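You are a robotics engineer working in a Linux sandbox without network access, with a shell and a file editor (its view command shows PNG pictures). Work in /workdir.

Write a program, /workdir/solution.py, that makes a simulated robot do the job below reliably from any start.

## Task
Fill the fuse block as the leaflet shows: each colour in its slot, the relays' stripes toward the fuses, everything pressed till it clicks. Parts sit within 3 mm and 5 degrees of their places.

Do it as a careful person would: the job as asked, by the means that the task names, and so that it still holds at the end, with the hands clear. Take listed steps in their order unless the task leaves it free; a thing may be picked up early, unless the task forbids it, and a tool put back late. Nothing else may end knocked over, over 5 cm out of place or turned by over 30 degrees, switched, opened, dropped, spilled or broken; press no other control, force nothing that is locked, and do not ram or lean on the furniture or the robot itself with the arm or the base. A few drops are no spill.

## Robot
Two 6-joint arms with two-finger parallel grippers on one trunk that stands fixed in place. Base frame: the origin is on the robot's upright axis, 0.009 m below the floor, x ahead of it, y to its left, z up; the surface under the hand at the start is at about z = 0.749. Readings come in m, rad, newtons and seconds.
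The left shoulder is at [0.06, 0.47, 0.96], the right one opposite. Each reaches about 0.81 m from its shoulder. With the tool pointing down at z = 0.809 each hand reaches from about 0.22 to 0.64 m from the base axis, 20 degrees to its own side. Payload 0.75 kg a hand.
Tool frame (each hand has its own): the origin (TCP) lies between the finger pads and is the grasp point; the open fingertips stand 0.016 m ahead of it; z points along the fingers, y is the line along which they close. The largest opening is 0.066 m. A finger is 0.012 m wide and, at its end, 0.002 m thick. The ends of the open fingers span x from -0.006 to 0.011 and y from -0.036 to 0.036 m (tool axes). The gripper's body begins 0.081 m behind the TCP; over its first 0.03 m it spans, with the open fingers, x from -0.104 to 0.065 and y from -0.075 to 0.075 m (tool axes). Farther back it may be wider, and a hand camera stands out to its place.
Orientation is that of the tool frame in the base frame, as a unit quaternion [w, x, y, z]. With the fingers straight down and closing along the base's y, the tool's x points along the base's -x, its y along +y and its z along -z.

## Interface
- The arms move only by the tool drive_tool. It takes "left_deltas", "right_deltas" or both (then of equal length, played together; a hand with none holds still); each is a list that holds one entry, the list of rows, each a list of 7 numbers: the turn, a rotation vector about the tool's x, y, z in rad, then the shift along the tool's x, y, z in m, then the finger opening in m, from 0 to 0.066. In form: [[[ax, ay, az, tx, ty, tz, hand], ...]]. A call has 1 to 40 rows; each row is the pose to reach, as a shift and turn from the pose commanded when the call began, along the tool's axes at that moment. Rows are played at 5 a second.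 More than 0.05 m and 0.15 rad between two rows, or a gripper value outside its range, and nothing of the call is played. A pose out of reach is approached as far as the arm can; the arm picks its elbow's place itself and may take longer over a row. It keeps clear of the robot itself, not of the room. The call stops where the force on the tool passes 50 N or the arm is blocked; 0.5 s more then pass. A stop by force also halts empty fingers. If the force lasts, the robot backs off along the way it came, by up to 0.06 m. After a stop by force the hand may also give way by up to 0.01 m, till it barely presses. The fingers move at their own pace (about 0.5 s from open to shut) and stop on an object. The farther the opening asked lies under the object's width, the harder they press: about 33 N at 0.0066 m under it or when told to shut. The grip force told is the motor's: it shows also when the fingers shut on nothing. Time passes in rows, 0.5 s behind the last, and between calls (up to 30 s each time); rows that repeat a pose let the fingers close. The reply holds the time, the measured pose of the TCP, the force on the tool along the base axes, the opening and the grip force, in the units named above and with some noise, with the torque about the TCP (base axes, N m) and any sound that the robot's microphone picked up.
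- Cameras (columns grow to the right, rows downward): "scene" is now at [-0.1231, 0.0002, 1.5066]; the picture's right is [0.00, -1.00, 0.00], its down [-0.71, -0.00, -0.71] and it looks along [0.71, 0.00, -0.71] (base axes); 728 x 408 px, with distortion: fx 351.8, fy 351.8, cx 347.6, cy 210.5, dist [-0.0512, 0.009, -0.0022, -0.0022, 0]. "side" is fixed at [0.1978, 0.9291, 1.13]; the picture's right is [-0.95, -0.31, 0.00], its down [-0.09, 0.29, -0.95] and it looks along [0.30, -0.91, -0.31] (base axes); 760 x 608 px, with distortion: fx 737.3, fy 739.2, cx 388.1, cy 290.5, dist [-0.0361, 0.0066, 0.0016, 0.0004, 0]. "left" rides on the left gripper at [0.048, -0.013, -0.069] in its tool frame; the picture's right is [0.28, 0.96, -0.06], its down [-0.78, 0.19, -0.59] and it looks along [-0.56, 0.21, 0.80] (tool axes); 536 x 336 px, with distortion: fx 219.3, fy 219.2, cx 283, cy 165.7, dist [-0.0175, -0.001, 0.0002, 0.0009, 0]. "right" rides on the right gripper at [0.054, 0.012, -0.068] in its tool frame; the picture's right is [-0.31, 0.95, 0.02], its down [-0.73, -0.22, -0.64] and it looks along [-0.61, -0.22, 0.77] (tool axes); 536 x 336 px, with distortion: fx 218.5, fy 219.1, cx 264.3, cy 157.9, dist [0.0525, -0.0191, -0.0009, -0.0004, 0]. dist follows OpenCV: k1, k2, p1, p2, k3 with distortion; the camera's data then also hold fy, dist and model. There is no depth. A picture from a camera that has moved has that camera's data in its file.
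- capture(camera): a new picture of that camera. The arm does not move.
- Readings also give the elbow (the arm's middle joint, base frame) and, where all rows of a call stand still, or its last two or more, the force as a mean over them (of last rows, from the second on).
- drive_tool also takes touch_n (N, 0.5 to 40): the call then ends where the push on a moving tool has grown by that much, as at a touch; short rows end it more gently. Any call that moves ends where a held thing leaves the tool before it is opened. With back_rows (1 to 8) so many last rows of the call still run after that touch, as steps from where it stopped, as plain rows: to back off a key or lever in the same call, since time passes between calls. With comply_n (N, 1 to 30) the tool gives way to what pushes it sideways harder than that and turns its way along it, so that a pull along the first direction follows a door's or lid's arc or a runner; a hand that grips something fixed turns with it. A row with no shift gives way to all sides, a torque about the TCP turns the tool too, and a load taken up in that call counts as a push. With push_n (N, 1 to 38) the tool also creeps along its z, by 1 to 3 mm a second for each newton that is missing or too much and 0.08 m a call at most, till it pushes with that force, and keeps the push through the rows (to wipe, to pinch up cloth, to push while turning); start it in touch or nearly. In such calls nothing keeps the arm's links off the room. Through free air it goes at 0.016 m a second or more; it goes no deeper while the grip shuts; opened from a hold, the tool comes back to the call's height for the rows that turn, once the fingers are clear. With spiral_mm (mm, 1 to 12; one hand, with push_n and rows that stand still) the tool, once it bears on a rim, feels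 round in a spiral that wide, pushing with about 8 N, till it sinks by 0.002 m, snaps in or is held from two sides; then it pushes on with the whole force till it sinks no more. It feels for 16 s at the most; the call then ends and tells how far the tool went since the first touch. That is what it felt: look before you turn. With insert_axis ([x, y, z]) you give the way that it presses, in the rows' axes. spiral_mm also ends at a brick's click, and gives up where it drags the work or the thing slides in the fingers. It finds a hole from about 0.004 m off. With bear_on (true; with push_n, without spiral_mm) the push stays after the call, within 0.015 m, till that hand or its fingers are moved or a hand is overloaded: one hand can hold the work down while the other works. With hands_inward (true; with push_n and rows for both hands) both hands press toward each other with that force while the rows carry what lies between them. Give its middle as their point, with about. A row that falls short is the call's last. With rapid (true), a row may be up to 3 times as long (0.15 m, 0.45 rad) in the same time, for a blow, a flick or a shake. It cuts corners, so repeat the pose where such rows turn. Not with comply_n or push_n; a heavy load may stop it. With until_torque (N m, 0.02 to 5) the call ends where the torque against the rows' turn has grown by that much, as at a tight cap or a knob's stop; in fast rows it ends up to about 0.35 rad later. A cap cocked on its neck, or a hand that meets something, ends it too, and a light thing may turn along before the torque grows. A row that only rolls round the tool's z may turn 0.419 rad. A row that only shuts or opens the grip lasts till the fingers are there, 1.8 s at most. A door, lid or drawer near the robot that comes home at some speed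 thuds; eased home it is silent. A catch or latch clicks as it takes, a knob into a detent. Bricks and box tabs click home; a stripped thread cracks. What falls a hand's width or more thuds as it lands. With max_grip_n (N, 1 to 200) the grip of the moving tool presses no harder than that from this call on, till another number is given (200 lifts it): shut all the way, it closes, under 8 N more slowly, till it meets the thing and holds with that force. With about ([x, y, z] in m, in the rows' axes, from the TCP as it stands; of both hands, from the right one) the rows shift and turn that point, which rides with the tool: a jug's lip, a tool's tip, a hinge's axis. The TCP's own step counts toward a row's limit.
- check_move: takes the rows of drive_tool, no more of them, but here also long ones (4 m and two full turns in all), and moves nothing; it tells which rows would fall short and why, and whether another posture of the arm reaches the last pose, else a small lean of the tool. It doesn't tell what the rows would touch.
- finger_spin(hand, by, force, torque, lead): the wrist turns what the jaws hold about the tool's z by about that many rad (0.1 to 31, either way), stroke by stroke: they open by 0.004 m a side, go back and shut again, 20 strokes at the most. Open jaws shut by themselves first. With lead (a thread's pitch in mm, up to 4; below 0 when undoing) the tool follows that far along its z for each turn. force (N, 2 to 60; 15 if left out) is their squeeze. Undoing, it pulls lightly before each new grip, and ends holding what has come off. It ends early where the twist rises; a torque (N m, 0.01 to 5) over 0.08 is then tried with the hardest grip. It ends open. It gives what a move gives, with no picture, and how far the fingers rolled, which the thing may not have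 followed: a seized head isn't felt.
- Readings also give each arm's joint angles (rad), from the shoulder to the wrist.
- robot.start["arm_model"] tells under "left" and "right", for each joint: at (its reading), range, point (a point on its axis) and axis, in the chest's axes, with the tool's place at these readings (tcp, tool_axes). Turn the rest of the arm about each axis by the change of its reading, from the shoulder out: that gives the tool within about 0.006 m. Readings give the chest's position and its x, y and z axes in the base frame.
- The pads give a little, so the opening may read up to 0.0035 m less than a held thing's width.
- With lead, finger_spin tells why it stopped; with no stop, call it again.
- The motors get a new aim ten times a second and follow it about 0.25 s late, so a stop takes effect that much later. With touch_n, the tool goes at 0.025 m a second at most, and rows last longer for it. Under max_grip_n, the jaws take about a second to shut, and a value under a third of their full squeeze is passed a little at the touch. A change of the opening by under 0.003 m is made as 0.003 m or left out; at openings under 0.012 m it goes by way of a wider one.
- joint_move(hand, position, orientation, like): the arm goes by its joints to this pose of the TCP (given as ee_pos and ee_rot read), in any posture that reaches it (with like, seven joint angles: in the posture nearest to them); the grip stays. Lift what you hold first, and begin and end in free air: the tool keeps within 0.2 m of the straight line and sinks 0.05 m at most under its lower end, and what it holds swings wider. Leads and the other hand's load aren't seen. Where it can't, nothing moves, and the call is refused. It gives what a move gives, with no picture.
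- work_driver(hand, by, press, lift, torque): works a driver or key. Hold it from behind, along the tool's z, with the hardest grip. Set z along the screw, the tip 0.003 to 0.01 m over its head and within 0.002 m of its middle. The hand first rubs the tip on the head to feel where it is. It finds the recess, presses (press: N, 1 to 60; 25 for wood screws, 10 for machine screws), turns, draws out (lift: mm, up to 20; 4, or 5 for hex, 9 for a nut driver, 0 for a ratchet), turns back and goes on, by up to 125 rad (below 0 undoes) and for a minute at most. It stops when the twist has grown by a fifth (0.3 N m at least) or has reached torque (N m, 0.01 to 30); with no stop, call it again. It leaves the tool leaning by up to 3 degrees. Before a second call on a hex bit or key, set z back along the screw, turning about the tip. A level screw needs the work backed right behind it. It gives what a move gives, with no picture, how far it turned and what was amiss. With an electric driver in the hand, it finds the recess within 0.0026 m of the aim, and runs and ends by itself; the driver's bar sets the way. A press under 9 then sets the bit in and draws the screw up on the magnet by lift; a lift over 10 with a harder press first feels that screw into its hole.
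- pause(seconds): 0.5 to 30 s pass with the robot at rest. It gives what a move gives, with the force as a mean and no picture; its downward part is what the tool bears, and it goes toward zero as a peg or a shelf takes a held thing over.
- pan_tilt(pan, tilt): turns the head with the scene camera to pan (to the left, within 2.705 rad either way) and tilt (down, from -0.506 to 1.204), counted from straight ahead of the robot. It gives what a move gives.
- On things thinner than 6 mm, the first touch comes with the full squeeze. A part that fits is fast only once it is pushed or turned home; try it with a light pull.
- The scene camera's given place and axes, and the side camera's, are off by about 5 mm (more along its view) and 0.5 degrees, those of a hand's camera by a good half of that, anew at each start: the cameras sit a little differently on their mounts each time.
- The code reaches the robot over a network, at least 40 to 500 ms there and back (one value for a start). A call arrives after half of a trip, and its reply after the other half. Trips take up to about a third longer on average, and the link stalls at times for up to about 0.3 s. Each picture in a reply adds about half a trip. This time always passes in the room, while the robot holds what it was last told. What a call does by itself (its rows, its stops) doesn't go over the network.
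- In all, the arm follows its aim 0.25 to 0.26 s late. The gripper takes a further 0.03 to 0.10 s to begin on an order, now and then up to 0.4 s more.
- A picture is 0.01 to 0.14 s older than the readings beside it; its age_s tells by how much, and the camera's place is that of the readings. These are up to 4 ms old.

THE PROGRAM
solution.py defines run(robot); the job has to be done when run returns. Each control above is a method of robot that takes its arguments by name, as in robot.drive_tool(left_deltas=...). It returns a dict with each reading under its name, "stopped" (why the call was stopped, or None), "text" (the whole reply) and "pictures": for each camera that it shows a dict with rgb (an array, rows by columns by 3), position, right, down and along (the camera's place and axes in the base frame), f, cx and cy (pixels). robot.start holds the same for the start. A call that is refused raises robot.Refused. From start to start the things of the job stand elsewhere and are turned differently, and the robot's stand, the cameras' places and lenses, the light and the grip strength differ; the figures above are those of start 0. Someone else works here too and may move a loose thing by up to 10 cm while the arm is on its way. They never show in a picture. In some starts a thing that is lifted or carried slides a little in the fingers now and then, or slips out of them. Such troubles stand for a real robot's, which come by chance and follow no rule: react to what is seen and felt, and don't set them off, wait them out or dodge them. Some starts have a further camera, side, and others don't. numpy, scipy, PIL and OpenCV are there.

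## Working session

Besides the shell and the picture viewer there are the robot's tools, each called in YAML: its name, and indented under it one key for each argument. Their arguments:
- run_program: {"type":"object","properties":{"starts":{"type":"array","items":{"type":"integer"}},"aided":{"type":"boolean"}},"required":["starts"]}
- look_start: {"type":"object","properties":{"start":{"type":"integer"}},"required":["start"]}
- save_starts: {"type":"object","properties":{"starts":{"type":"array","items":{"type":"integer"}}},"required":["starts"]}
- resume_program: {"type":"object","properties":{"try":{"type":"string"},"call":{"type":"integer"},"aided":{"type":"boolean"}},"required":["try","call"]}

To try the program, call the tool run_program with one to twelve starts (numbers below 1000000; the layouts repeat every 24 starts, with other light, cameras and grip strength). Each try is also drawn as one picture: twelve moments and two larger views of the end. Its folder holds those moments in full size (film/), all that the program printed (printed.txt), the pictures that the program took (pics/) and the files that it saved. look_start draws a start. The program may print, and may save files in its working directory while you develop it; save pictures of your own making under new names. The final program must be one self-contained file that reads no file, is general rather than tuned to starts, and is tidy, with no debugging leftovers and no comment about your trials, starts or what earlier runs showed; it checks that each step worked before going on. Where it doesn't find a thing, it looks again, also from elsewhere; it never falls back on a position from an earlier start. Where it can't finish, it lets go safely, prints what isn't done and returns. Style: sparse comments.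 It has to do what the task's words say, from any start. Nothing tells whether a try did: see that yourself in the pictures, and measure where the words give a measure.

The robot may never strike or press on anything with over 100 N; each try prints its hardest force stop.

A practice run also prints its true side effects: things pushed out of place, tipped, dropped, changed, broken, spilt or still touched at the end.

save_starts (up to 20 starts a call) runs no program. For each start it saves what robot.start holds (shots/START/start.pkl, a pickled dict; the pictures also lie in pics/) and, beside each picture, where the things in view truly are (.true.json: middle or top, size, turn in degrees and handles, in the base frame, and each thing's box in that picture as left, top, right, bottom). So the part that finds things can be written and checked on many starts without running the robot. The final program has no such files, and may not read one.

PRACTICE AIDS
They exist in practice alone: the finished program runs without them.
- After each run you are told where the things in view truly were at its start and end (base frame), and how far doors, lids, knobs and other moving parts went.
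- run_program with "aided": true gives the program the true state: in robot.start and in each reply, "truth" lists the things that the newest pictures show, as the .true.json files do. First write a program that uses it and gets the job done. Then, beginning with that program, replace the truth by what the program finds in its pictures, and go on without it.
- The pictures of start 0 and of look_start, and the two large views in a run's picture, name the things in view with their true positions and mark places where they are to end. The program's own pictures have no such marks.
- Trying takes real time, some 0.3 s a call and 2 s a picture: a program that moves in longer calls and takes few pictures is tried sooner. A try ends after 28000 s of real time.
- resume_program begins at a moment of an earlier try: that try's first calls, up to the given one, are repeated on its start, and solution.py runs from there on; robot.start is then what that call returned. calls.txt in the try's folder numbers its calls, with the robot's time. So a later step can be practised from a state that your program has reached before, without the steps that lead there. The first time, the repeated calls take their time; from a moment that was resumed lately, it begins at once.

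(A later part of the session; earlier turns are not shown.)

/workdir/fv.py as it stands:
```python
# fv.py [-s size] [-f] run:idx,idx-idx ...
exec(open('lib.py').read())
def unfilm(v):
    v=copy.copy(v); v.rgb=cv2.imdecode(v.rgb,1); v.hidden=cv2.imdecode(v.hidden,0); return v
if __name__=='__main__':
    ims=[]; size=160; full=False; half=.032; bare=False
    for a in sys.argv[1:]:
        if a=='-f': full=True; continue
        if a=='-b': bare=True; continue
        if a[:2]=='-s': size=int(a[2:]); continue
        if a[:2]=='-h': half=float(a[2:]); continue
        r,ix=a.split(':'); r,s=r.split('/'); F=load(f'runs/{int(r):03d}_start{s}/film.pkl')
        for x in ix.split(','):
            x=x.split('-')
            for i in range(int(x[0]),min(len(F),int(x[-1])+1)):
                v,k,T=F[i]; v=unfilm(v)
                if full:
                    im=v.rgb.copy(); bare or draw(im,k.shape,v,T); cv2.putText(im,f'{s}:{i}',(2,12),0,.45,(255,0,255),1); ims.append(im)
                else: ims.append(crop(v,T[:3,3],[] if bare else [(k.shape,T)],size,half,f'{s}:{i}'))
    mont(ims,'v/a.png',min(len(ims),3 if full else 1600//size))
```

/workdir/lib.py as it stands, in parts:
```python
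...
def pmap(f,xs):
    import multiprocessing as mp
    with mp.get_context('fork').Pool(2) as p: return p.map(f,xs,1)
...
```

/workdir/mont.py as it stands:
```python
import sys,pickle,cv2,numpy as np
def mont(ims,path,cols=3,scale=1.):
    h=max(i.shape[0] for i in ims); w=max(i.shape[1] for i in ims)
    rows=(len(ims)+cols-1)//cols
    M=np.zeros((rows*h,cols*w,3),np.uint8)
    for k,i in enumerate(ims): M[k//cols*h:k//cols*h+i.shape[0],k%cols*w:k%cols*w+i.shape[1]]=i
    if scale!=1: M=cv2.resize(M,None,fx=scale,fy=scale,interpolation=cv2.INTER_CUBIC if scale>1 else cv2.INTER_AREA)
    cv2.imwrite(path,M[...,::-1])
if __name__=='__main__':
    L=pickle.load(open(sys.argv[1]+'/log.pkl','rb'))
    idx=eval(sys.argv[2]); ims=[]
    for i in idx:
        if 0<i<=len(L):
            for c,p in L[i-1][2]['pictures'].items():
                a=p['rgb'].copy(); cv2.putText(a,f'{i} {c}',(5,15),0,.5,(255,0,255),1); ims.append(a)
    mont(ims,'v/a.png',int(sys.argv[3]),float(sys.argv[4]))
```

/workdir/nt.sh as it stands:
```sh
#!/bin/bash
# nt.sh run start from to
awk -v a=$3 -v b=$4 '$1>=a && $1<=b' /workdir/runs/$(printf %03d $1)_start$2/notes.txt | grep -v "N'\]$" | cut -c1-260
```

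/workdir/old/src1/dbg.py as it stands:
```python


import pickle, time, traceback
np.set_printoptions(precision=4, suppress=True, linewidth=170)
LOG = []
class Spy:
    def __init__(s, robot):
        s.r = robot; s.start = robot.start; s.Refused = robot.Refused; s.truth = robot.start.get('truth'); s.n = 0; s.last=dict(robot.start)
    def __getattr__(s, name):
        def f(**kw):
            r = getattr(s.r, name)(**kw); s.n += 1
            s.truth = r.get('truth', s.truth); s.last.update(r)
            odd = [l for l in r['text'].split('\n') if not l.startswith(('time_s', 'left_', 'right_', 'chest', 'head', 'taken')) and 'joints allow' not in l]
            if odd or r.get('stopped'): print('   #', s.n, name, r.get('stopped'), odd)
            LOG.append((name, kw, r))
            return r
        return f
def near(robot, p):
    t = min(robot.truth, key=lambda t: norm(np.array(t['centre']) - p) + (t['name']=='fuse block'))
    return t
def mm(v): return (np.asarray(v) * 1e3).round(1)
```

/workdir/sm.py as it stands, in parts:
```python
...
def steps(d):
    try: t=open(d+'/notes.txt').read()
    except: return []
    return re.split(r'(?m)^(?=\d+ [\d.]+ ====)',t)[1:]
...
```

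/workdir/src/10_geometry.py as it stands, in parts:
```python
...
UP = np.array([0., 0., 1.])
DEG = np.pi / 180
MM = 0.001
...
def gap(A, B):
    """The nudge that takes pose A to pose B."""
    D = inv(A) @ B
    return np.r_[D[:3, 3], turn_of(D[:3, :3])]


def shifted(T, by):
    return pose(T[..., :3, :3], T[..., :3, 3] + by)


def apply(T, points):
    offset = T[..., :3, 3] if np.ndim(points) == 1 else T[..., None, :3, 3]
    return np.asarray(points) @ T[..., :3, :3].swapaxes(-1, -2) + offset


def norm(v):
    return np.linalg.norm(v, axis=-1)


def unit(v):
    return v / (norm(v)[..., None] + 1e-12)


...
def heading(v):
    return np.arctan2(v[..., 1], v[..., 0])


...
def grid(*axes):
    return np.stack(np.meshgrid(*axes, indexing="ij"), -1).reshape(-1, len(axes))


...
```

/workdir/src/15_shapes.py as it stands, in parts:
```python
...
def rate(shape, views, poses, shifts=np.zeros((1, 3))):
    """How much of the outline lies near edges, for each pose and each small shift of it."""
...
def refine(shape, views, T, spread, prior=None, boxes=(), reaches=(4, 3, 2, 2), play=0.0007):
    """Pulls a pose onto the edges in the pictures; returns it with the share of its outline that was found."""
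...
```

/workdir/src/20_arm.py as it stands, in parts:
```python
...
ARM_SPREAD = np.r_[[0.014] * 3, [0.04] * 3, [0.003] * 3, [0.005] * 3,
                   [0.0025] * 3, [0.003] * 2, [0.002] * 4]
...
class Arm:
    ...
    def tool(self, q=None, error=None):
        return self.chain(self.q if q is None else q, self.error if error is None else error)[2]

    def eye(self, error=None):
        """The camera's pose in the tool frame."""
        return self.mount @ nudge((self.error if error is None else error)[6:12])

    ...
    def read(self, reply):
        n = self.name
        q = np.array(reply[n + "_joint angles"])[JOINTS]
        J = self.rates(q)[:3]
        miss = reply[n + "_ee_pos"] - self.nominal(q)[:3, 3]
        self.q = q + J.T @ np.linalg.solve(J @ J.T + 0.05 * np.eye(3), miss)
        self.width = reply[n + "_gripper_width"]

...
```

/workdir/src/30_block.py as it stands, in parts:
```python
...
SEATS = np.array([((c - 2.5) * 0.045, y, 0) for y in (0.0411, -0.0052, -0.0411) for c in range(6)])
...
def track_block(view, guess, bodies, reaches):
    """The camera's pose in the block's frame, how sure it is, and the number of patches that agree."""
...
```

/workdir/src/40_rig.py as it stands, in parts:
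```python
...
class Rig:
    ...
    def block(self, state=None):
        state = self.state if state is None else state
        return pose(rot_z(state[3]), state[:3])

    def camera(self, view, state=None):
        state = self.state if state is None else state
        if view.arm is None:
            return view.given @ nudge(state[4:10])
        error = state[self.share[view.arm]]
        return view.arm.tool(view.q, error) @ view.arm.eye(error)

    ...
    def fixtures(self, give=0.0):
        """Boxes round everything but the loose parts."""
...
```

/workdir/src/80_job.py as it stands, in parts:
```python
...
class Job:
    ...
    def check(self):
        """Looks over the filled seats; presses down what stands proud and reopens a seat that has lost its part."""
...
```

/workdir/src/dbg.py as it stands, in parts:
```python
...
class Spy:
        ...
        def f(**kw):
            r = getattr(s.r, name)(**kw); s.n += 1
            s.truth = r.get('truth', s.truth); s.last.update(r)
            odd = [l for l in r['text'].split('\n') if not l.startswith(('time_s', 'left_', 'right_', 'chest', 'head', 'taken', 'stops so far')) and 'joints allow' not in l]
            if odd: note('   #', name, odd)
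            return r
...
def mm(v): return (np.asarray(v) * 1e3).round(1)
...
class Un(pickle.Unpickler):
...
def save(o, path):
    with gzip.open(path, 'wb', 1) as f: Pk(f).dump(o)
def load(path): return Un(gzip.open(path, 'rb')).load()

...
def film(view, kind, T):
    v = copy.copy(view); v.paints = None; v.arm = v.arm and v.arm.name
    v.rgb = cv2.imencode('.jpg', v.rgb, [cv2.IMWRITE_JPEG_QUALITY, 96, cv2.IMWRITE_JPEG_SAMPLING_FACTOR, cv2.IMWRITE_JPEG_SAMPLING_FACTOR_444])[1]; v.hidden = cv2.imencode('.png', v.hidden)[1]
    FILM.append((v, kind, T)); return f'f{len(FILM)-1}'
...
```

View /workdir/v/a.png

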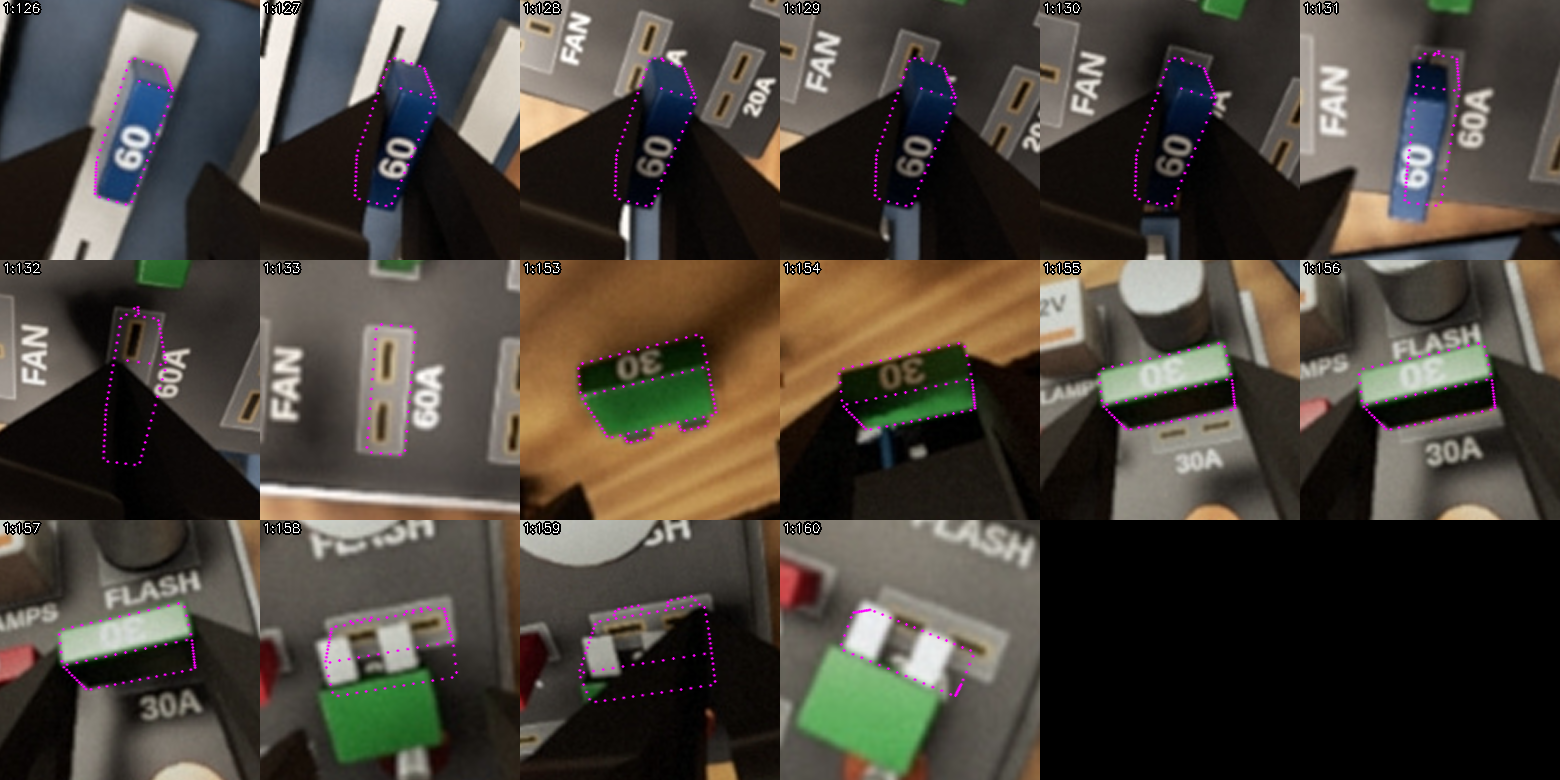

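```bash
cd /workdir && cat > t35.py <<'E'
# true pose of the held part against its seat, from the block's print, in pictures taken while pressing
exec(open('fv.py').read().split("if __name__")[0])
import re
for r,s in [(22,0),(22,1),(22,3),(22,5),(22,6)]:
    d=f'runs/{r:03d}_start{s}'; F=load(d+'/film.pkl'); C=load(d+'/check.pkl')
    L=open(d+'/notes.txt').read().split('\n'); cp=None; pressed=False
    for l in L:
        w=l.split()
        if len(w)<3: continue
        if w[2]=='====': cp=int(w[0]); seat=int(w[4]); pressed=False
        if w[2]=='held': lastT=F[int(w[-1][1:])][2]
        if w[2]=='press': pressed=True
        if w[2]=='height': h=' '.join(w[3:])
        if (w[2]=='held' and pressed) or w[2]=='FAILED':
            pressed=False
            nxt=min(c for c in C if c>cp)
            job=Un(io.BytesIO(C[cp])).load(); rig=job.rig; rig.state[:]=Un(io.BytesIO(C[nxt])).load().rig.state
            v,k,T=F[int(w[-1][1:])]; v=unfilm(v); v.arm=rig.arms[v.arm=='right']; v.arm.error=rig.state[rig.share[v.arm]]; v.T=rig.camera(v)
            inpart=inv(v.arm.eye())@lastT
            bodies=[apply(U,kk.shape.solids[0]) for kk,U in rig.seated.values()]+[apply(inv(rig.block())@v.T@inpart,k.shape.corners)]
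            U,noise,n=track_block(v,inv(rig.block())@v.T,bodies,(12,5,3))
            tips=UP*k.shape.corners[:,2].min()
            A=inv(rig.block())@v.T@inpart
            o=f'{s} {w[0]} {w[2]} {w[-1]} {k.name} read {h} | kin {mm(apply(A,tips)-SEATS[seat])}'
            if n:
                B=U@inpart; o+=f' cam{n} {mm(apply(B,tips)-SEATS[seat])} up {(B[:2,2]/DEG).round(1)} yaw {(heading(B[:3,0])/DEG+90)%180-90:.1f} sd {mm(np.sqrt(np.diag(noise)[:3]))}'
            print(o)
E
python3 t35.py; cat t14.py
```

```text
0 246 FAILED f40 relay read -2.2 [-0. 0.8] False | kin [-0.4  0.8 -2.2] cam8 [-0.3  0.5 -2.7] up [0.1 0.3] yaw -0.0 sd [0.4 0.4 0.3]
0 259 FAILED f43 relay read -2.3 [-0.2 0.7] False | kin [-0.2  0.7 -2.3] cam8 [ 0.   0.5 -2.9] up [-0.1 -0.1] yaw 0.0 sd [0.4 0.4 0.3]
0 348 held f63 relay read -3.4 [0.8 2. ] False | kin [-0.2  1.6 -3.7] cam4 [ 0.   2.1 -1.7] up [-0.9 -1.7] yaw -2.5 sd [82.5 11.3  8.3]
0 869 held f188 cap read -3.1 [1.9 0.1] False | kin [-1.3  1.9 14.1] cam4 [-1.2  2.6 13.4] up [-0.2 -0.5] yaw -47.5 sd [ 73.  103.3  55.5]
0 870 FAILED f189 cap read -2.9 [ 2.3 -0.6] False | kin [-1.3  1.9 14.1] cam4 [-1.2  2.6 13.4] up [-0.2 -0.5] yaw -47.5 sd [ 73.  103.3  55.5]
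1 594 held f130 fuse read -4.3 [1.1 1.8] False | kin [ 0.7  2.1 -4. ] cam6 [ 0.8  2.5 -4.1] up [-0.3  0.9] yaw -3.0 sd [1.1 0.8 0.4]
1 714 held f157 fuse read -3.7 [-3.5 -1.3] False | kin [-6.4 -0.  -4.2] cam9 [-6.7 -0.2 -4. ] up [ 1.4 -2.2] yaw 1.4 sd [0.3 0.6 0.4]
3 450 held f93 fuse read -3.4 [ 2.3 -1.6] False | kin [-1.8  1.5 -3.6] cam9 [-2.4  1.5 -3.5] up [ 1.  -1.1] yaw -1.9 sd [0.7 0.6 0.3]
3 810 held f168 cap read -4.7 [-0.5 -0. ] False | kin [-0.5 -1.2 -2.4] cam10 [ 0.2 -1.1 -2.8] up [0.1 0.7] yaw 30.0 sd [0.3 0.4 0.4]
5 141 held f14 relay read -3.0 [ 0.1 -0.6] False | kin [ 0.8 -0.9 -5.4] cam19 [ 0.6 -0.5 -4.6] up [ 0.7 -7. ] yaw -5.8 sd [0.2 0.2 0.2]
5 226 held f37 relay read -3.8 [-0.4 -0.4] False | kin [ 0.9 -0.7 -7.2] cam18 [-0.1 -0.1 -6.6] up [-0.7 -1.5] yaw -2.4 sd [0.3 0.3 0.3]
6 470 FAILED f97 relay read 1.4 [1.4 2.4] False | kin [1.3 2.1 1.4] cam13 [1.4 2.3 1.2] up [ 0.5 -0.3] yaw -0.1 sd [0.3 0.3 0.2]
6 483 FAILED f100 relay read 2.3 [-0.4 1.9] False | kin [-0.4  1.9  2.3] cam13 [-0.5  1.9  2. ] up [ 0.6 -0.4] yaw 0.2 sd [0.3 0.3 0.2]
6 547 FAILED f115 relay read -2.6 [0.4 0.9] False | kin [ 0.5  1.  -2.6] cam10 [ 0.5  0.9 -2.5] up [ 0.2 -0. ] yaw 0.0 sd [0.4 0.5 0.4]
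6 560 FAILED f118 relay read -2.9 [0.3 1. ] False | kin [ 0.3  1.  -2.9] cam10 [ 0.3  0.9 -2.7] up [ 0.2 -0. ] yaw 0.1 sd [0.4 0.5 0.3]
6 691 held f147 fuse read -4.5 [-0.1 -1.1] False | kin [ 1.   1.  -8.9] cam10 [-0.3  0.5 -8.2] up [-5.9 -7.3] yaw 0.5 sd [0.5 0.5 0.5]
import re,glob,sys
from sm import steps
for d in sorted(glob.glob(f'runs/{int(sys.argv[1]):03d}_*')):
    for b in steps(d):
        L=b.split('\n'); h=L[0].split()
        if h[5] not in sys.argv[2].split(','): continue
        t=[l for l in L if ' take ' in l]; P=[l.split(None,3)[3] for l in L if ' press ' in l]
        if P: print(d[-2:],h[0],h[5],' '.join(t[0].split()[4:]),'|',' '.join(f"{p.split()[0]}:{p.split()[1]}({eval(p[p.index('['):p.index(']')+1])[2]:.0f})" for p in P[:7]),P[-1].split()[-1])
```

```bash
cd /workdir && cat > t14.py <<'E'
import re,glob,sys
from sm import steps
for d in sorted(glob.glob(f'runs/{int(sys.argv[1]):03d}_*')):
    for b in steps(d):
        L=b.split('\n'); h=L[0].split()
        if h[5] not in sys.argv[2].split(','): continue
        t=[l for l in L if ' take ' in l]; P=[l.split(None,3)[3] for l in L if ' press ' in l]; H=[l.split(None,3)[3].replace(' False','') for l in L if ' height ' in l]
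        if P: print(d.split('start')[1],h[0],h[5][0],t[0].split()[6],t[0].split()[-2],'|',*H[:3],'|',' '.join(f"{p.split()[0]}:{p.split()[1]}" for p in P[:5]),P[:5][-1].split()[-1][0])
E
python3 t14.py 22 relay,can; python3 t14.py 22 fuse,cap
```

```text
0 102 c 47 30.0 | -7.8 [ 0.4 -0.2] | 12:-0.4 20:-0.5 27:-1.4 T
0 132 r 54 27.6 | -3.3 [-0.3  0.2] | 12:5.9 20:5.2 27:4.5 33:0.3 T
0 160 r 50 27.6 | -1.4 [-1.2  1.4] -3.1 [-0.4  0.5] | 12:6.6 20:5.5 27:4.3 33:-0.0 T
0 189 r 28 27.6 | -2.0 [-0.8  0.1] -3.2 [-0.  -1.1] | 12:7.6 20:4.8 27:3.9 33:0.1 T
0 265 r 20 27.6 | -3.3 [0.1 0.5] | 12:6.7 20:5.2 27:4.6 33:0.1 T
0 316 r 38 27.6 | -3.4 [0.8 2. ] -3.8 [0.4 1.9] | 12:8.5 20:8.5 27:8.6 33:8.5 38:8.4 F
0 369 r 20 27.6 | -4.7 [-0.4  0.3] | 12:5.6 20:3.5 27:2.7 33:-1.7 T
1 82 c 50 30.0 | -2.3 [-2.4  0.4] -6.9 [ 1.1 -0.4] | 12:0.4 20:-1.3 T
1 130 r 47 27.6 | -5.6 [ 0.1 -0.8] | 12:2.6 20:-1.2 T
1 157 r 34 27.6 | -6.1 [0.9 0.4] | 12:1.9 20:-1.5 T
1 207 r 28 27.6 | -3.5 [-1.3  0.9] | 12:6.7 20:4.3 27:3.7 T
1 235 r 10 27.6 | -6.4 [0.2 0. ] | 12:3.6 20:-0.4 T
3 82 c 50 30.0 | -3.9 [ 0.6 -0.8] | 12:-0.6 20:-1.2 27:-2.0 33:-8.1 T
3 129 r 34 27.6 | -3.5 [-0.1  0.6] | 12:5.3 20:0.3 T
3 155 r 28 27.6 | -4.8 [0.4 0.1] | 12:4.7 20:-0.3 T
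3 182 r 28 27.6 | -4.4 [-0.1 -0. ] | 12:5.0 20:-0.5 T
3 208 r 47 27.6 | -4.3 [0.5 0.1] | 12:4.9 20:-0.7 T
3 281 r 47 27.6 | -3.8 [-1.1  1.4] | 12:3.9 20:-2.0 T
4 82 c 50 30.0 | -5.5 [ 0.4 -0.3] | 12:-0.9 T
4 128 r 50 27.6 | -1.2 [-0.7  0.6] -5.1 [ 0.1 -0.1] | 12:2.4 T
4 152 r 34 27.6 | -3.6 [ 0.1 -0.1] | 12:5.0 20:0.4 T
4 216 r 38 27.6 | -5.6 [ 0.5 -0.2] | 12:3.1 20:-1.3 T
4 240 r 44 27.6 | -4.7 [-0.5 -0.1] | 12:3.5 20:-0.3 T
4 265 r 20 27.6 | -5.3 [0.4 0.4] | 12:1.8 T
5 82 c 47 30.0 | -6.8 [0.2 0.2] | 12:-0.1 20:-0.6 27:-1.1 33:-2.4 T
5 110 r 50 27.6 | -2.5 [0.  1.6] -2.9 [0.2 0.8] -3.0 [ 0.1 -0.6] | 12:9.0 20:8.8 27:8.7 33:6.0 38:5.9 F
5 164 r 47 27.6 | -3.8 [1.2 0.8] | 12:5.1 20:2.9 27:-1.8 T
5 195 r 47 27.6 | -1.3 [-0.1  1.8] -3.8 [-0.4 -0.4] -7.1 [ 0.2 -0.7] | 12:7.5 20:7.1 27:6.4 33:4.5 38:3.6 F
5 259 r 54 27.6 | -3.3 [0.4 0.6] | 12:4.8 20:3.0 27:1.8 33:-2.5 T
5 347 r 28 27.6 | -2.3 [ 0.6 -0.6] -3.7 [-0.1 -0.1] | 12:7.0 20:4.7 27:2.9 33:-1.3 T
5 451 r 38 27.6 | -3.9 [0.1 0.8] | 12:5.5 20:3.7 27:2.4 33:-2.7 T
6 105 c 47 30.0 | -3.7 [ 0.2 -0.1] | 12:8.4 20:-2.0 T
6 133 r 47 27.6 | -4.6 [-0.5  0.4] | 12:4.7 20:3.6 27:-0.4 T
6 416 r 34 27.6 | -7.1 [0.5 0.8] | 12:3.1 20:2.2 27:-2.6 T
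6 490 r 41 27.6 | -4.0 [-0.4 -0.5] | 12:5.4 20:4.2 27:-0.2 T
6 567 r 41 27.6 | -2.5 [-0.4  0.4] -3.1 [-0.5  0.9] | 12:7.2 20:6.6 27:6.0 33:1.5 T
0 398 f 34 8.9 | -4.0 [-0.8 -0. ] | 12:5.8 20:3.7 27:3.2 33:-0.7 T
0 427 f 50 29.2 | -4.3 [-0.2 -0.4] | 12:4.2 20:2.9 27:-1.8 T
0 455 f 44 8.9 | -4.6 [-0.7 -0.1] | 12:4.1 20:3.0 27:2.7 33:2.3 38:-2.1 T
0 505 f 41 29.2 | -5.3 [0.2 0.5] | 12:6.1 20:1.6 27:0.7 33:-3.6 T
0 558 f 41 29.2 | -3.7 [1.1 0.3] | 12:5.1 20:2.2 27:-3.0 T
0 586 f 41 29.2 | -3.6 [1.4 1. ] | 12:5.0 20:2.9 27:-1.5 T
0 612 f 50 29.2 | -5.7 [ 1.4 -0.5] | 12:0.0 20:-1.3 27:-6.2 T
0 662 f 44 29.2 | -4.9 [-1.2  0.3] | 12:3.1 20:1.2 27:-3.0 T
0 711 f 50 29.2 | -4.8 [-0.4  0.7] | 12:3.5 20:2.2 27:-1.6 T
0 740 f 47 29.2 | -5.1 [-0.8 -1. ] | 12:3.2 20:1.2 27:-3.0 T
0 808 f 41 29.2 | -2.6 [0.3 1. ] -4.5 [-0.2  1.1] | 12:7.4 20:3.4 27:0.8 T
0 837 c 44 22.0 | -3.1 [1.9 0.1] -2.9 [ 2.3 -0.6] -3.9 [0.2 1.1] | 12:13.9 20:13.9 27:13.9 33:13.6 38:13.5 F
1 457 f 28 8.9 | -5.1 [0.3 0.1] | 12:2.9 20:-2.9 T
1 483 f 20 8.9 | -4.6 [-1.1  0.1] | 12:3.4 20:1.8 27:-3.0 T
1 511 f 34 8.9 | -5.5 [1.7 0.5] | 12:3.1 20:0.9 27:-3.3 T
1 537 f 60 29.2 | -3.9 [0.8 0.7] | 12:4.2 20:-1.0 T
1 562 f 10 8.9 | -4.3 [1.1 1.8] -3.9 [0.9 2.2] | 12:7.6 20:7.6 27:7.4 33:7.2 38:7.1 F
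1 631 f 60 29.2 | -4.0 [-0.5  0.9] | 12:7.5 20:3.8 27:1.6 33:-2.2 T
1 680 f 54 29.2 | -3.7 [-3.5 -1.3] -4.3 [-6.2 -0.4] | 12:8.7 20:8.7 27:8.7 33:8.6 38:8.5 F
1 741 f 34 29.2 | -3.1 [0.7 0.1] | 12:6.1 20:4.0 27:-0.8 T
1 788 f 60 29.2 | -2.3 [2.1 1.8] -3.6 [1.7 0.9] | 12:7.6 20:3.5 27:-1.7 T
1 817 f 54 29.2 | -1.3 [2.1 2.6] -4.6 [1.4 0.8] | 12:5.6 20:2.4 27:1.5 33:-3.4 T
1 851 f 60 29.2 | -4.0 [0.4 1. ] | 12:6.6 20:3.5 27:-1.7 T
1 903 f 54 29.2 | -3.3 [1.5 0.9] | 12:4.8 20:3.2 27:-1.5 T
1 931 f 60 29.2 | -1.0 [-2.6 -2.7] -4.3 [-0.8 -0.5] | 12:5.1 20:0.6 27:-0.8 T
1 962 c 44 22.0 | -5.9 [-0.6 -0.4] | 12:3.8 20:-1.8 T
3 307 f 60 29.2 | -4.0 [1.1 1. ] | 12:3.2 20:-2.0 T
3 335 f 41 29.2 | -4.4 [-0.5  0.4] | 12:3.4 20:1.3 27:-3.8 T
3 364 f 10 8.9 | -4.5 [ 0.4 -0.1] | 12:5.2 20:3.0 27:-1.7 T
3 392 f 54 29.2 | -4.5 [-0.9  1. ] | 12:5.2 20:1.5 27:-2.7 T
3 419 f 10 8.9 | -3.4 [ 2.3 -1.6] -3.5 [ 2.3 -1.3] | 12:9.3 20:9.1 27:9.1 33:8.8 38:8.8 F
3 481 f 60 29.2 | -4.1 [-0.3  0.7] | 12:4.7 20:2.6 27:-1.7 T
3 511 f 38 29.2 | -5.0 [0.3 0.1] | 12:4.5 20:2.5 27:-2.0 T
3 561 f 38 29.2 | -4.5 [ 0.1 -0.7] | 12:6.4 20:0.7 27:-3.4 T
3 589 f 10 8.9 | -5.9 [ 0.1 -0. ] | 12:3.6 20:1.8 27:-2.3 T
3 722 f 38 29.2 | -4.3 [ 0.3 -0.1] | 12:5.5 20:2.8 27:-1.2 T
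3 748 f 10 8.9 | -5.0 [0.5 0.1] | 12:6.2 20:3.6 27:1.9 33:-2.2 T
3 779 c 44 22.0 | -4.7 [-0.5 -0. ] -19.4 [-0.4 -1. ] | 12:4.3 20:-1.2 27:-3.6 33:-3.6 38:-3.7 F
4 289 f 34 29.2 | -4.7 [0.2 0.9] | 12:3.9 20:1.8 27:-2.8 T
4 338 f 44 29.2 | -4.2 [0. 0.] | 12:4.5 20:-1.0 27:-3.5 T
4 365 f 44 8.9 | -4.0 [0.4 0.9] | 12:3.4 20:-2.8 T
4 391 f 60 29.2 | -3.1 [-1.8 -0.7] | 12:3.7 20:-1.7 T
4 417 f 60 29.2 | -4.0 [-0.5  1. ] | 12:3.4 20:0.8 27:-2.7 T
4 445 f 47 29.2 | -4.9 [-0.1 -0. ] | 12:4.6 20:0.8 T
4 471 f 41 29.2 | -1.3 [1.5 2.1] -5.1 [-0.   0.8] | 12:5.9 20:-1.1 T
4 508 f 28 8.9 | -5.4 [ 0.  -0.6] | 12:2.9 20:-3.1 T
4 534 f 41 29.2 | -6.3 [-0.5 -0.6] | 12:2.4 20:-3.7 T
4 561 f 20 8.9 | -4.7 [-0.7  0.3] | 12:3.1 20:-2.5 T
4 605 f 41 29.2 | -6.4 [ 0.6 -0.4] | 12:0.8 20:-4.0 T
4 632 c 44 22.0 | -7.6 [-0.4 -0.3] | 12:2.0 20:-1.7 T
5 488 f 54 29.2 | -2.6 [-1.5 -0.8] -4.7 [ 0.5 -0.3] | 12:5.0 20:2.0 27:-2.2 T
5 554 f 60 29.2 | -5.2 [ 0.2 -0.7] | 12:3.5 20:-0.9 T
5 595 f 60 29.2 | -4.2 [-0.4 -0.8] | 12:4.0 20:-2.2 T
5 643 f 38 29.2 | -2.8 [ 1.3 -0.3] -6.0 [0.4 0.5] | 12:3.0 20:-1.2 T
5 671 f 38 29.2 | -6.2 [1.8 0.4] | 12:0.9 20:-4.4 T
5 698 f 10 8.9 | -4.2 [1.3 0.5] | 12:4.1 20:1.9 27:-2.9 T
5 749 f 60 29.2 | -4.7 [-0.  -0.5] | 12:2.8 20:-2.3 T
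5 796 f 38 29.2 | -3.6 [-1.2 -0.2] | 12:3.0 20:-2.1 T
5 822 f 41 8.9 | -7.1 [-1.1  0.2] | 12:1.6 20:-0.8 27:-5.1 T
5 850 f 10 8.9 | -5.3 [-0.  -0.1] | 12:4.7 20:0.9 27:-2.7 T
5 877 f 60 29.2 | -4.9 [-0.2 -0.4] | 12:4.0 20:-1.8 T
5 903 c 44 22.0 | -2.9 [-0.4  1.7] -7.0 [-0.8 -1. ] | 12:2.7 20:-1.0 27:-2.4 T
6 600 f 54 29.2 | -3.5 [0.8 2.1] | 12:6.4 20:1.7 27:-3.4 T
6 630 f 41 8.9 | -3.9 [-0.2 -0. ] | 12:4.8 20:3.4 27:-1.0 T
6 659 f 34 8.9 | -4.5 [-0.1 -1.1] -9.1 [ 0.1 -0.4] | 12:8.1 20:8.1 27:7.9 33:3.6 38:3.6 F
6 704 f 54 29.2 | -5.0 [ 0.9 -0.3] | 12:3.8 20:-1.3 T
6 752 f 60 29.2 | -4.2 [-0.1  0.3] | 12:5.1 20:1.4 27:-1.1 T
6 801 f 54 29.2 | -4.1 [0.7 1. ] | 12:6.1 20:3.8 27:-0.4 T
6 832 f 38 8.9 | -4.9 [-1.6  0.4] | 12:3.8 20:1.3 27:-2.6 T
6 860 f 41 29.2 | -3.4 [1.9 1.2] | 12:3.9 20:1.5 27:-2.7 T
6 888 f 47 8.9 | -5.2 [ 0.4 -0.6] | 12:4.4 20:2.5 27:-2.1 T
```

```bash
cd /workdir && ./nt.sh 22 3 617 712; ./nt.sh 22 6 445 500; python3 fv.py -s200 22/3:134-146 22/6:90-105
```

```text
617 1107.6 SEATED 15
617 1107.6 ==== seat 12 fuse yellow cpu 197 wall 1935 rss 744
617 1107.6  plan 13.2 0 yellow-fuse(0.68,0.33,t90,w0.88)
626 1125.4  inspect left 4 yellow-fuse(0.68,0.33,t90,w0.88) -> yellow-fuse(0.68,0.33,t90,w0.91) [-1.4 -0.5  1. ] 0.36 55 f134 f135 f136 f137
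626 1125.4  take 12.5 tilt 28 75 lean 0 askew [-2.4 -2.7 -3.4] 42.8 55.8
628 1132.4   hover 0.88 [-0.4  0.6  1.6] f138
629 1134.1     settle [-0.5  0.2  0.9]
630 1136.0     settle [-1.8 -0.3 -0.5]
631 1137.2     settle [-0.2 -0.1 -1.2]
632 1138.7   shut -42.8 [ 0.5 -0.8  0.5 -1.5 -0.1 -8. ]
634 1142.0 TROUBLE the grip missed
634 1142.0 ==== seat 12 fuse yellow cpu 204 wall 1969 rss 744
634 1142.0  plan 13.0 0 yellow-fuse(0.68,0.33,t90,w0.91)
640 1152.5  inspect left 3 yellow-fuse(0.68,0.33,t90,w0.91) -> None None None None f139 f140 f141
640 1152.5 stock
654 1170.7 outline 0.63 [-0.5  1.4 -1.2  0.  -0.   1.1]
654 1170.7 tray 5989.99951171875 [0.88 0.79] [ 6.7 -1.6  0.6]
654 1170.7 tray 5722.21875 [0.51 0.86] [ 5.  -1.2  3.3]
654 1170.7 stock
654 1170.7 ==== seat 12 fuse yellow cpu 216 wall 2008 rss 744
703 1249.7 outline 0.63 [ 0.2  1.2 -1.3  0.  -0.   2.7]
703 1249.7 tray 6020.5 [0.73 0.61] [ 4.8 -0.1 -0.3]
703 1249.7 tray 5708.625 [0.45 0.73] [ 6.7 -2.  -0.5]
703 1249.7 stock yellow-fuse(0.59,0.52,t90,w0.87) red-cap(0.69,-0.36,t0,w0.86) orange-fuse(0.52,-0.35,t0,w0.86) white-can(0.56,0.20,t90,w0.51)
703 1249.7 ==== seat 12 fuse yellow cpu 233 wall 2093 rss 744
703 1249.7  plan 4.7 0 yellow-fuse(0.59,0.52,t90,w0.87)
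709 1272.1  inspect left 3 yellow-fuse(0.59,0.52,t90,w0.87) -> yellow-fuse(0.59,0.51,t90,w0.87) [-1.9 -0.9  0.2] 0.31 53 f142 f143 f144
709 1272.1  take 4.6 tilt 26 60 lean 6  [ 0.  4. -1.] 29.2 45.3
711 1274.9   hover 0.85 [-0.4  1.3 -0.3] f145
712 1276.8     settle [-0.5  0.2 -1. ]
445 945.0 SEATED 2
445 945.0 ==== seat 3 relay black cpu 207 wall 1413 rss 745
445 945.0  plan 0.7 0.7 0 black-relay(0.42,-0.30,t91,w0.83)
451 957.9  inspect right 3 black-relay(0.42,-0.30,t91,w0.83) -> black-relay(0.42,-0.30,t91,w0.75) [-2.2 -2.3  0.1] 0.25 0 f90 f91 f92
451 957.9  take 0.7 tilt 49 47 lean 0  [ 0.  0. -1.] 27.6 40.6
453 965.6   hover 0.3 [ 0.7  0.1 -0.2] f93
454 967.6     settle [-0.4  1.1  0.6]
455 969.7     settle [-1.3  0.7 -3.3]
456 971.0     settle [-1.4  0.7 -2.3]
457 972.3   shut 0.1 [ 2.9  2.   1.5 -6.3 20.8 10.1]
459 974.6     wide 0.38 0.39 [ -0.7   0.1   0.5  -3.5 -11.4  -1.8]
459 974.6   held 0.38 [ 0.1  0.  -0. ] [-0.  -0.   0.2] f94
461 980.2     wide 0.32 0.4 [  0.2  -0.7   0.5  -1.3 120.8  -6. ]
461 980.2   held 0.32 [-0.7  0.   2.1] [0.  0.1 0. ] f95
461 980.2   block 14 0.6 [-0.4  0.2  0.  -0.1]
463 982.9     wide 0.5 0.5 [-0.5  0.1 -0.7  2.8  9.9 -5.2]
463 982.9   held 0.5 [-0.3  0.1  0.7] [-0.1  0.1  0. ] f96
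463 982.9   block 12 1.6 [-0.1 -0.  -0.   0.9]
464 985.3     settle [-1.2 -0.4 -1.3]
465 986.6     settle [0.3 0.5 1.8]
466 989.1   height 2.0 [-1.   2.9] False
467 994.1   height 1.5 [0.6 2.5] False
468 999.0   height 1.7 [1.  3.2] False
469 1004.0   height 1.4 [1.4 2.4] False
470 1004.0   FAILED f97
473 1008.0     wide 0.53 0.59 [ 0.8  0.3  1.6 -1.1 46.9 -1.9]
473 1008.0   held 0.53 [-0.1 -0.2 -0.3] [-0.1  0.2  0.1] f98
473 1008.0   block 13 0.5 [ 0.1  0.2 -0.  -0.1]
475 1010.9     wide 0.54 0.54 [-0.1  0.2  0.9 -1.5 -3.8 -2.7]
475 1010.9   held 0.54 [ 0.7  0.2 -0.4] [-0.  -0.1  0. ] f99
475 1010.9   block 13 0.7 [ 0.1 -0.3 -0.  -0.4]
476 1013.3     settle [-0.7  1.6 -1.2]
477 1014.7     settle [-0.4  1.6 -0.1]
478 1016.0     settle [-1.1  2.1  2.3]
479 1018.5   height 2.5 [-0.8  3.4] False
480 1023.6   height 2.1 [0.6 2.1] False
481 1028.5   height 2.2 [-0.3  2.4] False
482 1033.5   height 2.3 [-0.4  1.9] False
483 1033.5   FAILED f100
484 1036.0 TROUBLE the part would not go in
486 1043.8     settle [-1.5  2.7  1.1]
487 1045.1     settle [-0.9  0.4 -0.1]
488 1047.0   down [0.4 0.3 0.3]
490 1050.7 ==== seat 3 relay black cpu 213 wall 1668 rss 745
490 1050.7  plan 0.5 0.7 0 black-relay(0.27,0.00,t90,w0.75)
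496 1063.8  inspect right 3 black-relay(0.27,0.00,t90,w0.75) -> black-relay(0.27,0.01,t90,w0.82) [-3.7  8.1 -2.2] 0.26 0 f101 f102 f103
496 1063.8  take 0.8 tilt 49 41 lean 0  [0. 0. 3.] 27.6 40.6
498 1068.5   hover 0.37 [ 0.7  1.4 -1.5] f104
499 1070.8     settle [-2.1  2.1  1.2]
500 1072.1     settle [-1.4  0.7 -0.3]
```

View /workdir/v/a.png

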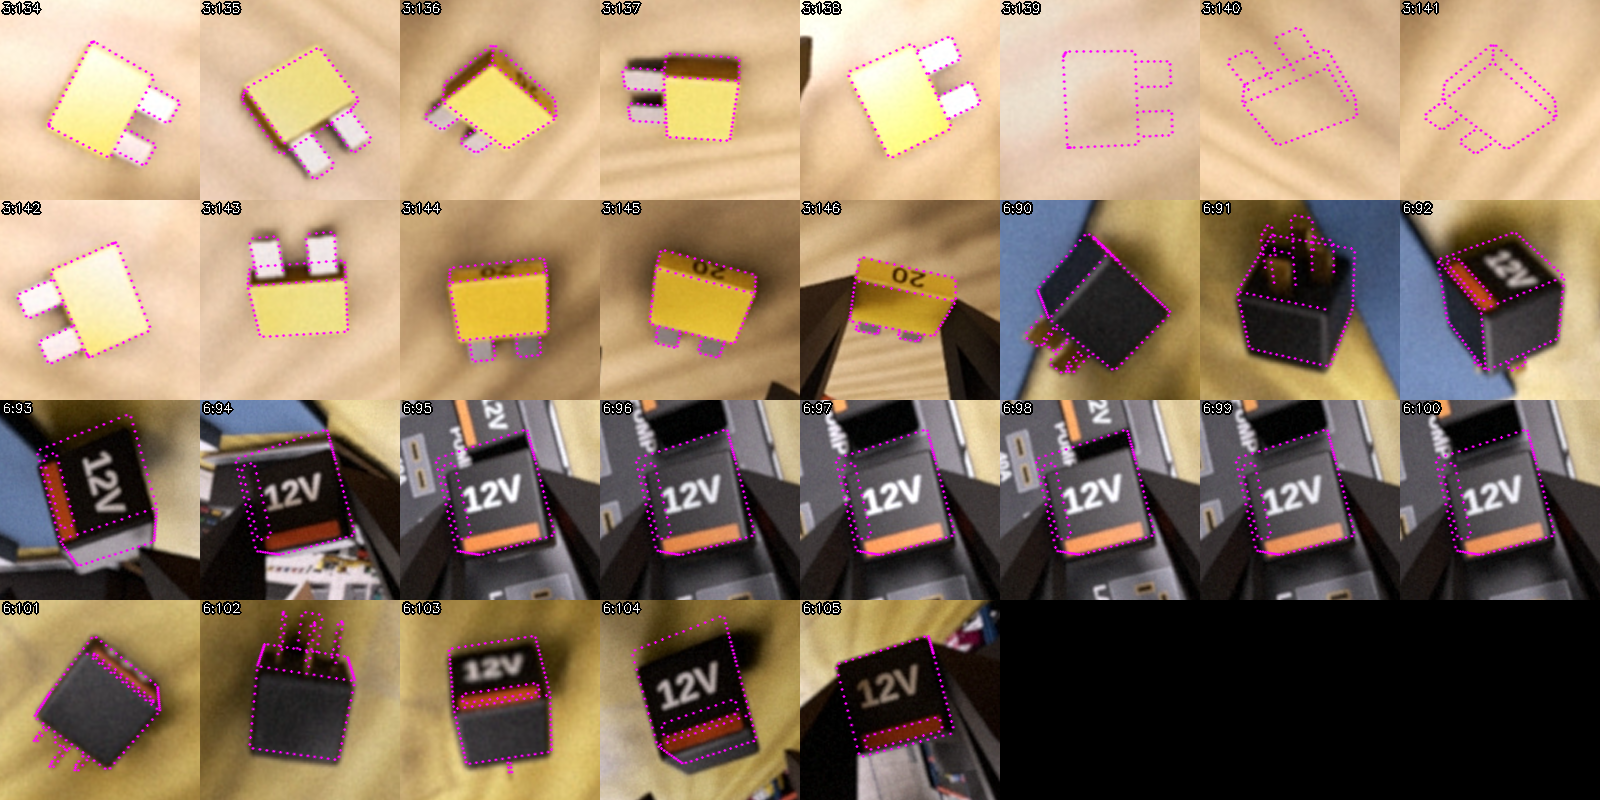

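```bash
cd /workdir && grep -h calibrate runs/022_start6/notes.txt | tr '\n' ';'; echo; for s in 0 1 3 4 5 6; do echo -n "$s: "; grep -h -B1 ' hover' runs/022_start$s/notes.txt | grep hover | awk '{printf "%s ",$4}'; echo; done
cat > t36.py <<'E'
# collect per-view measurements of parts and block
exec(open('fv.py').read().split("if __name__")[0])
import re
def one(rs):
    r,s=rs; d=f'runs/{r:03d}_start{s}'; F=load(d+'/film.pkl'); C=load(d+'/check.pkl')
    L=open(d+'/notes.txt').read().split('\n'); groups=[]; blocks=[]; rig0=Un(io.BytesIO(C[min(C)])).load().rig
    for l in L:
        w=l.split()
        if len(w)<3: continue
        if w[2]=='====': rig=Un(io.BytesIO(C[int(w[0])])).load().rig; g=None
        if w[2]=='inspect' and w[7]!='None' and float(w[7].split(',w')[1][:-1])>.65:
            g=dict(arm=w[3],views=[],call=int(w[0])); groups.append(g); ids=[int(x) for x in re.findall(r' f(\d+)',l)]
        elif w[2]=='hover' and g: ids=[int(w[-1][1:])]
        else: ids=[]
        for i in ids:
            v,k,T=F[i]; v=unfilm(v); g.setdefault('T',T); g['kind']=k.name
            sh=grid(np.arange(-9,9.1,.5),np.arange(-9,9.1,.5),[0])*MM@v.T[:3,:3].T
            U=shifted(T,sh[rate(k.shape,[v],T[None],sh).argmax()])
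            U,share=refine(k.shape,[v],U,[.006]*3+[.01]*3,boxes=rig.fixtures(),reaches=(3,2,2),play=1e-5)
            g['views'].append((v.arm,v.q,apply(inv(v.T),U[:3,3]),share,i))
        if w[2]=='held': last=int(w[-1][1:])
        if w[2]=='block' and int(w[3])>6:
            v,k,T=F[last]; v=unfilm(v); name=v.arm; v.arm=rig.arms[name=='right']; v.T=rig.camera(v)
            bodies=[apply(U,kk.shape.solids[0]) for kk,U in rig.seated.values()]+[apply(inv(rig.block())@v.arm.tool(v.q)@T,k.shape.corners)]
            U,noise,n=track_block(v,inv(rig.block())@v.T,bodies,(8,5,3))
            if n>6: blocks.append((name,v.q,U,noise))
    save(dict(groups=groups,blocks=blocks,rig=rig0),f'cache/m{r}_{s}.pkl'); return len(groups),len(blocks)
print(pmap(one,[(22,s) for s in (0,1,3,4,5,6)]))
E
time python3 t36.py
```

```text
9 21.5 calibrate left 24 3.7;11 31.9 calibrate left 31 3.5;13 39.8 calibrate left 30 2.2;15 46.4 calibrate left 31 2.9;17 49.4 calibrate left 24 4.4;19 56.1 calibrate left 31 0.9;44 95.8 calibrate right 25 5.0;46 106.4 calibrate right 29 1.1;48 116.7 calibrate right 29 2.2;50 123.7 calibrate right 30 1.1;52 130.1 calibrate right 21 3.3;54 133.6 calibrate right 28 2.2;
0: 0.77 0.72 0.86 0.83 0.8 0.64 0.88 0.8 0.74 0.78 0.81 0.75 0.75 0.9 0.84 0.75 0.76 0.78 0.8 0.81 0.88 0.75 0.77 0.57 0.81 0.56 0.88 
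1: 0.77 0.68 0.88 0.81 0.76 0.91 0.45 0.78 0.69 0.77 0.75 0.73 0.64 0.72 0.77 0.71 0.73 0.86 0.82 0.8 0.73 0.65 0.89 0.86 0.86 0.59 0.91 0.85 0.59 0.71 0.81 0.8 0.78 0.88 
3: 0.6 0.77 0.88 0.6 0.76 0.87 0.01 0.63 0.71 0.81 0.81 0.9 0.84 0.76 0.81 0.86 0.71 0.84 0.84 0.74 0.88 0.85 0.67 0.78 0.89 
4: 0.71 0.88 0.8 0.86 0.58 0.85 0.84 0.89 0.82 0.9 0.94 0.79 0.8 0.63 0.88 0.71 0.61 0.25 0.85 0.74 0.74 0.81 0.73 0.88 
5: 0.8 0.87 0.84 0.82 0.84 0.82 0.85 0.75 0.92 0.67 0.84 0.84 0.8 0.68 0.78 0.87 0.84 0.84 0.65 0.59 0.88 0.7 0.91 0.91 0.63 0.84 0.86 0.74 0.88 
6: 0.73 0.87 0.82 0.67 0.79 0.78 0.81 0.76 0.8 0.76 0.8 0.75 0.8 0.71 0.68 0.76 0.67 0.3 0.37 0.83 0.77 0.86 0.7 0.84 0.56 0.9 0.78 0.77 0.67 0.87 0.74 0.53 0.92 
[(28, 30), (34, 36), (25, 29), (24, 30), (30, 16), (33, 27)]
real	0m43.881s
user	1m18.743s
sys	0m3.002s
```

```bash
cd /workdir && cat > t37.py <<'E'
exec(open('lib.py').read())
def feats(arm,q,names):
    L=arm.load(q); I=np.eye(6); c=[]
    for n in names:
        if n=='load': c+=list(I[1:]*L[1:,None]*np.array([.003,.003,.02,.02,.05])[:,None])
        if n=='lash': c+=list(I[3:]*np.tanh(L[3:,None]/.02)*.01)
        if n=='gear': c+=list(I*q[:,None]*.01)
        if n=='sin': c+=list(I*np.sin(q)[:,None]*.01)+list(I*np.cos(q)[:,None]*.01)
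        if n=='sin2': c+=list(I*np.sin(2*q)[:,None]*.01)+list(I*np.cos(2*q)[:,None]*.01)
    return np.array(c).reshape(-1,6)
def solve(D,name,names,fit=True,show=False):
    rig=D['rig']; arm=rig.arms[name=='right']; e0=rig.state[rig.share[arm]].copy(); n=len(e0)
    G=[[v for v in g['views'] if v[0]==name and v[3]>.55] for g in D['groups']]; G=[g for g in G if len(g)>2]
    B=[b for b in D['blocks'] if b[0]==name]
    Q=np.array([v[1] for g in G for v in g]+[b[1] for b in B]); FE=np.array([feats(arm,q,names) for q in Q]); m=FE.shape[1]
    W=[np.linalg.cholesky(inv(b[3]+np.diag([.0003]*3+[.0015]*3)**2)).T for b in B]
    def res(x,parts=False):
        e=x[:n]*ARM_SPREAD; T=arm.tool(Q+np.einsum('nkj,k->nj',FE,x[n:n+m]),e)@arm.eye(e); i=0; o=[]; P=[]
        for g in G:
            U=T[i:i+len(g)]; i+=len(g); d=unit(np.einsum('nij,nj->ni',U[:,:3,:3],[v[2] for v in g]))
            A=np.eye(3)-d[:,:,None]*d[:,None]; p=np.linalg.solve(A.sum(0),np.einsum('nij,nj->i',A,U[:,:3,3])); o.append(np.einsum('nij,nj->ni',A,p-U[:,:3,3])); P.append(p)
        blk=rig.block(rig.state[:4]+x[-4:]*.01)
        b=[w@gap(blk@bb[2],U) for w,bb,U in zip(W,B,T[i:])]
        if parts: return o,b,P
        return np.r_[np.concatenate(o).ravel()/.0004,np.ravel(b),x]
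    x=np.r_[e0/ARM_SPREAD,np.zeros(m+4)]
    if fit: x=least_squares(res,x,loss='soft_l1',f_scale=3,max_nfev=12).x
    o,b,P=res(x,True); r=norm(np.concatenate(o))*1e3
    if show:
        print((x[:n]).round(1),x[n:].round(1))
        for g,oo,p in zip(G,o,P):
            if norm(oo).max()>.0012:
                print(p.round(3))
                for v,k in zip(g,oo): print('   ',v[4],v[1].round(2),arm.load(v[1]).round(2),mm(k),round(v[3],2))
    return f'{np.sqrt(np.mean(r**2)):.2f}/{r.max():.1f}/{np.sqrt(np.mean(np.square(b))):.2f}',x
def one(a):
    s,name=a; D=load(f'cache/m22_{s}.pkl')
    return f'{s} {name:5} '+solve(D,name,[],False)[0]+' | '+' '.join('+'.join(k)+':'+solve(D,name,k)[0] for k in ([],['load'],['lash'],['gear'],['sin'],['sin2']))
if __name__=='__main__':
    print('\n'.join(pmap(one,[(s,n) for s in (0,1,3,4,5,6) for n in ('left','right')])))
E
time python3 t37.py
```

```text
0 left  0.38/0.8/1.19 | :0.29/0.7/0.79 load:0.28/0.6/0.76 lash:0.28/0.6/0.78 gear:0.27/0.6/0.78 sin:0.26/0.6/0.75 sin2:0.28/0.6/0.75
0 right 0.30/1.3/0.86 | :0.29/1.3/0.57 load:0.29/1.3/0.57 lash:0.29/1.3/0.57 gear:0.28/1.3/0.57 sin:0.27/1.2/0.55 sin2:0.27/1.2/0.56
1 left  0.46/1.9/1.10 | :0.40/1.9/0.84 load:0.40/1.8/0.83 lash:0.40/1.9/0.83 gear:0.39/1.9/0.81 sin:0.37/1.8/0.79 sin2:0.37/1.7/0.79
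1 right 0.43/1.0/0.97 | :0.36/1.0/0.65 load:0.34/0.9/0.61 lash:0.35/1.0/0.65 gear:0.30/0.6/0.60 sin:0.28/0.6/0.59 sin2:0.28/0.6/0.54
3 left  0.30/0.8/1.14 | :0.25/0.8/0.89 load:0.25/0.7/0.87 lash:0.25/0.8/0.88 gear:0.26/0.8/0.85 sin:0.25/0.7/0.85 sin2:0.24/0.7/0.85
3 right 0.36/1.0/0.84 | :0.34/1.1/0.56 load:0.33/1.1/0.54 lash:0.32/1.2/0.55 gear:0.33/1.1/0.53 sin:0.32/1.1/0.53 sin2:0.33/1.1/0.54
4 left  0.38/0.9/1.18 | :0.29/0.9/0.82 load:0.28/0.9/0.81 lash:0.28/0.9/0.82 gear:0.29/0.8/0.75 sin:0.28/0.7/0.73 sin2:0.27/0.8/0.75
4 right 0.28/0.6/0.99 | :0.24/0.6/0.56 load:0.24/0.6/0.55 lash:0.23/0.6/0.56 gear:0.23/0.6/0.54 sin:0.22/0.6/0.53 sin2:0.23/0.6/0.53
5 left  1.11/4.0/1.28 | :0.87/4.4/0.76 load:0.86/4.3/0.74 lash:0.87/4.3/0.75 gear:0.87/4.3/0.76 sin:0.83/4.1/0.69 sin2:0.82/4.1/0.70
5 right 0.46/1.0/1.30 | :0.32/0.9/1.10 load:0.32/0.9/1.05 lash:0.32/0.9/1.10 gear:0.31/0.9/0.99 sin:0.29/0.8/0.95 sin2:0.28/0.7/0.92
6 left  0.45/1.2/1.27 | :0.40/1.1/0.91 load:0.40/1.1/0.90 lash:0.40/1.1/0.91 gear:0.39/1.1/0.91 sin:0.39/1.1/0.90 sin2:0.39/1.2/0.90
6 right 0.34/0.7/1.09 | :0.30/0.5/0.67 load:0.29/0.5/0.65 lash:0.29/0.5/0.67 gear:0.29/0.5/0.64 sin:0.28/0.5/0.63 sin2:0.25/0.5/0.64
real	0m12.693s
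user	0m22.451s
sys	0m0.480s
```

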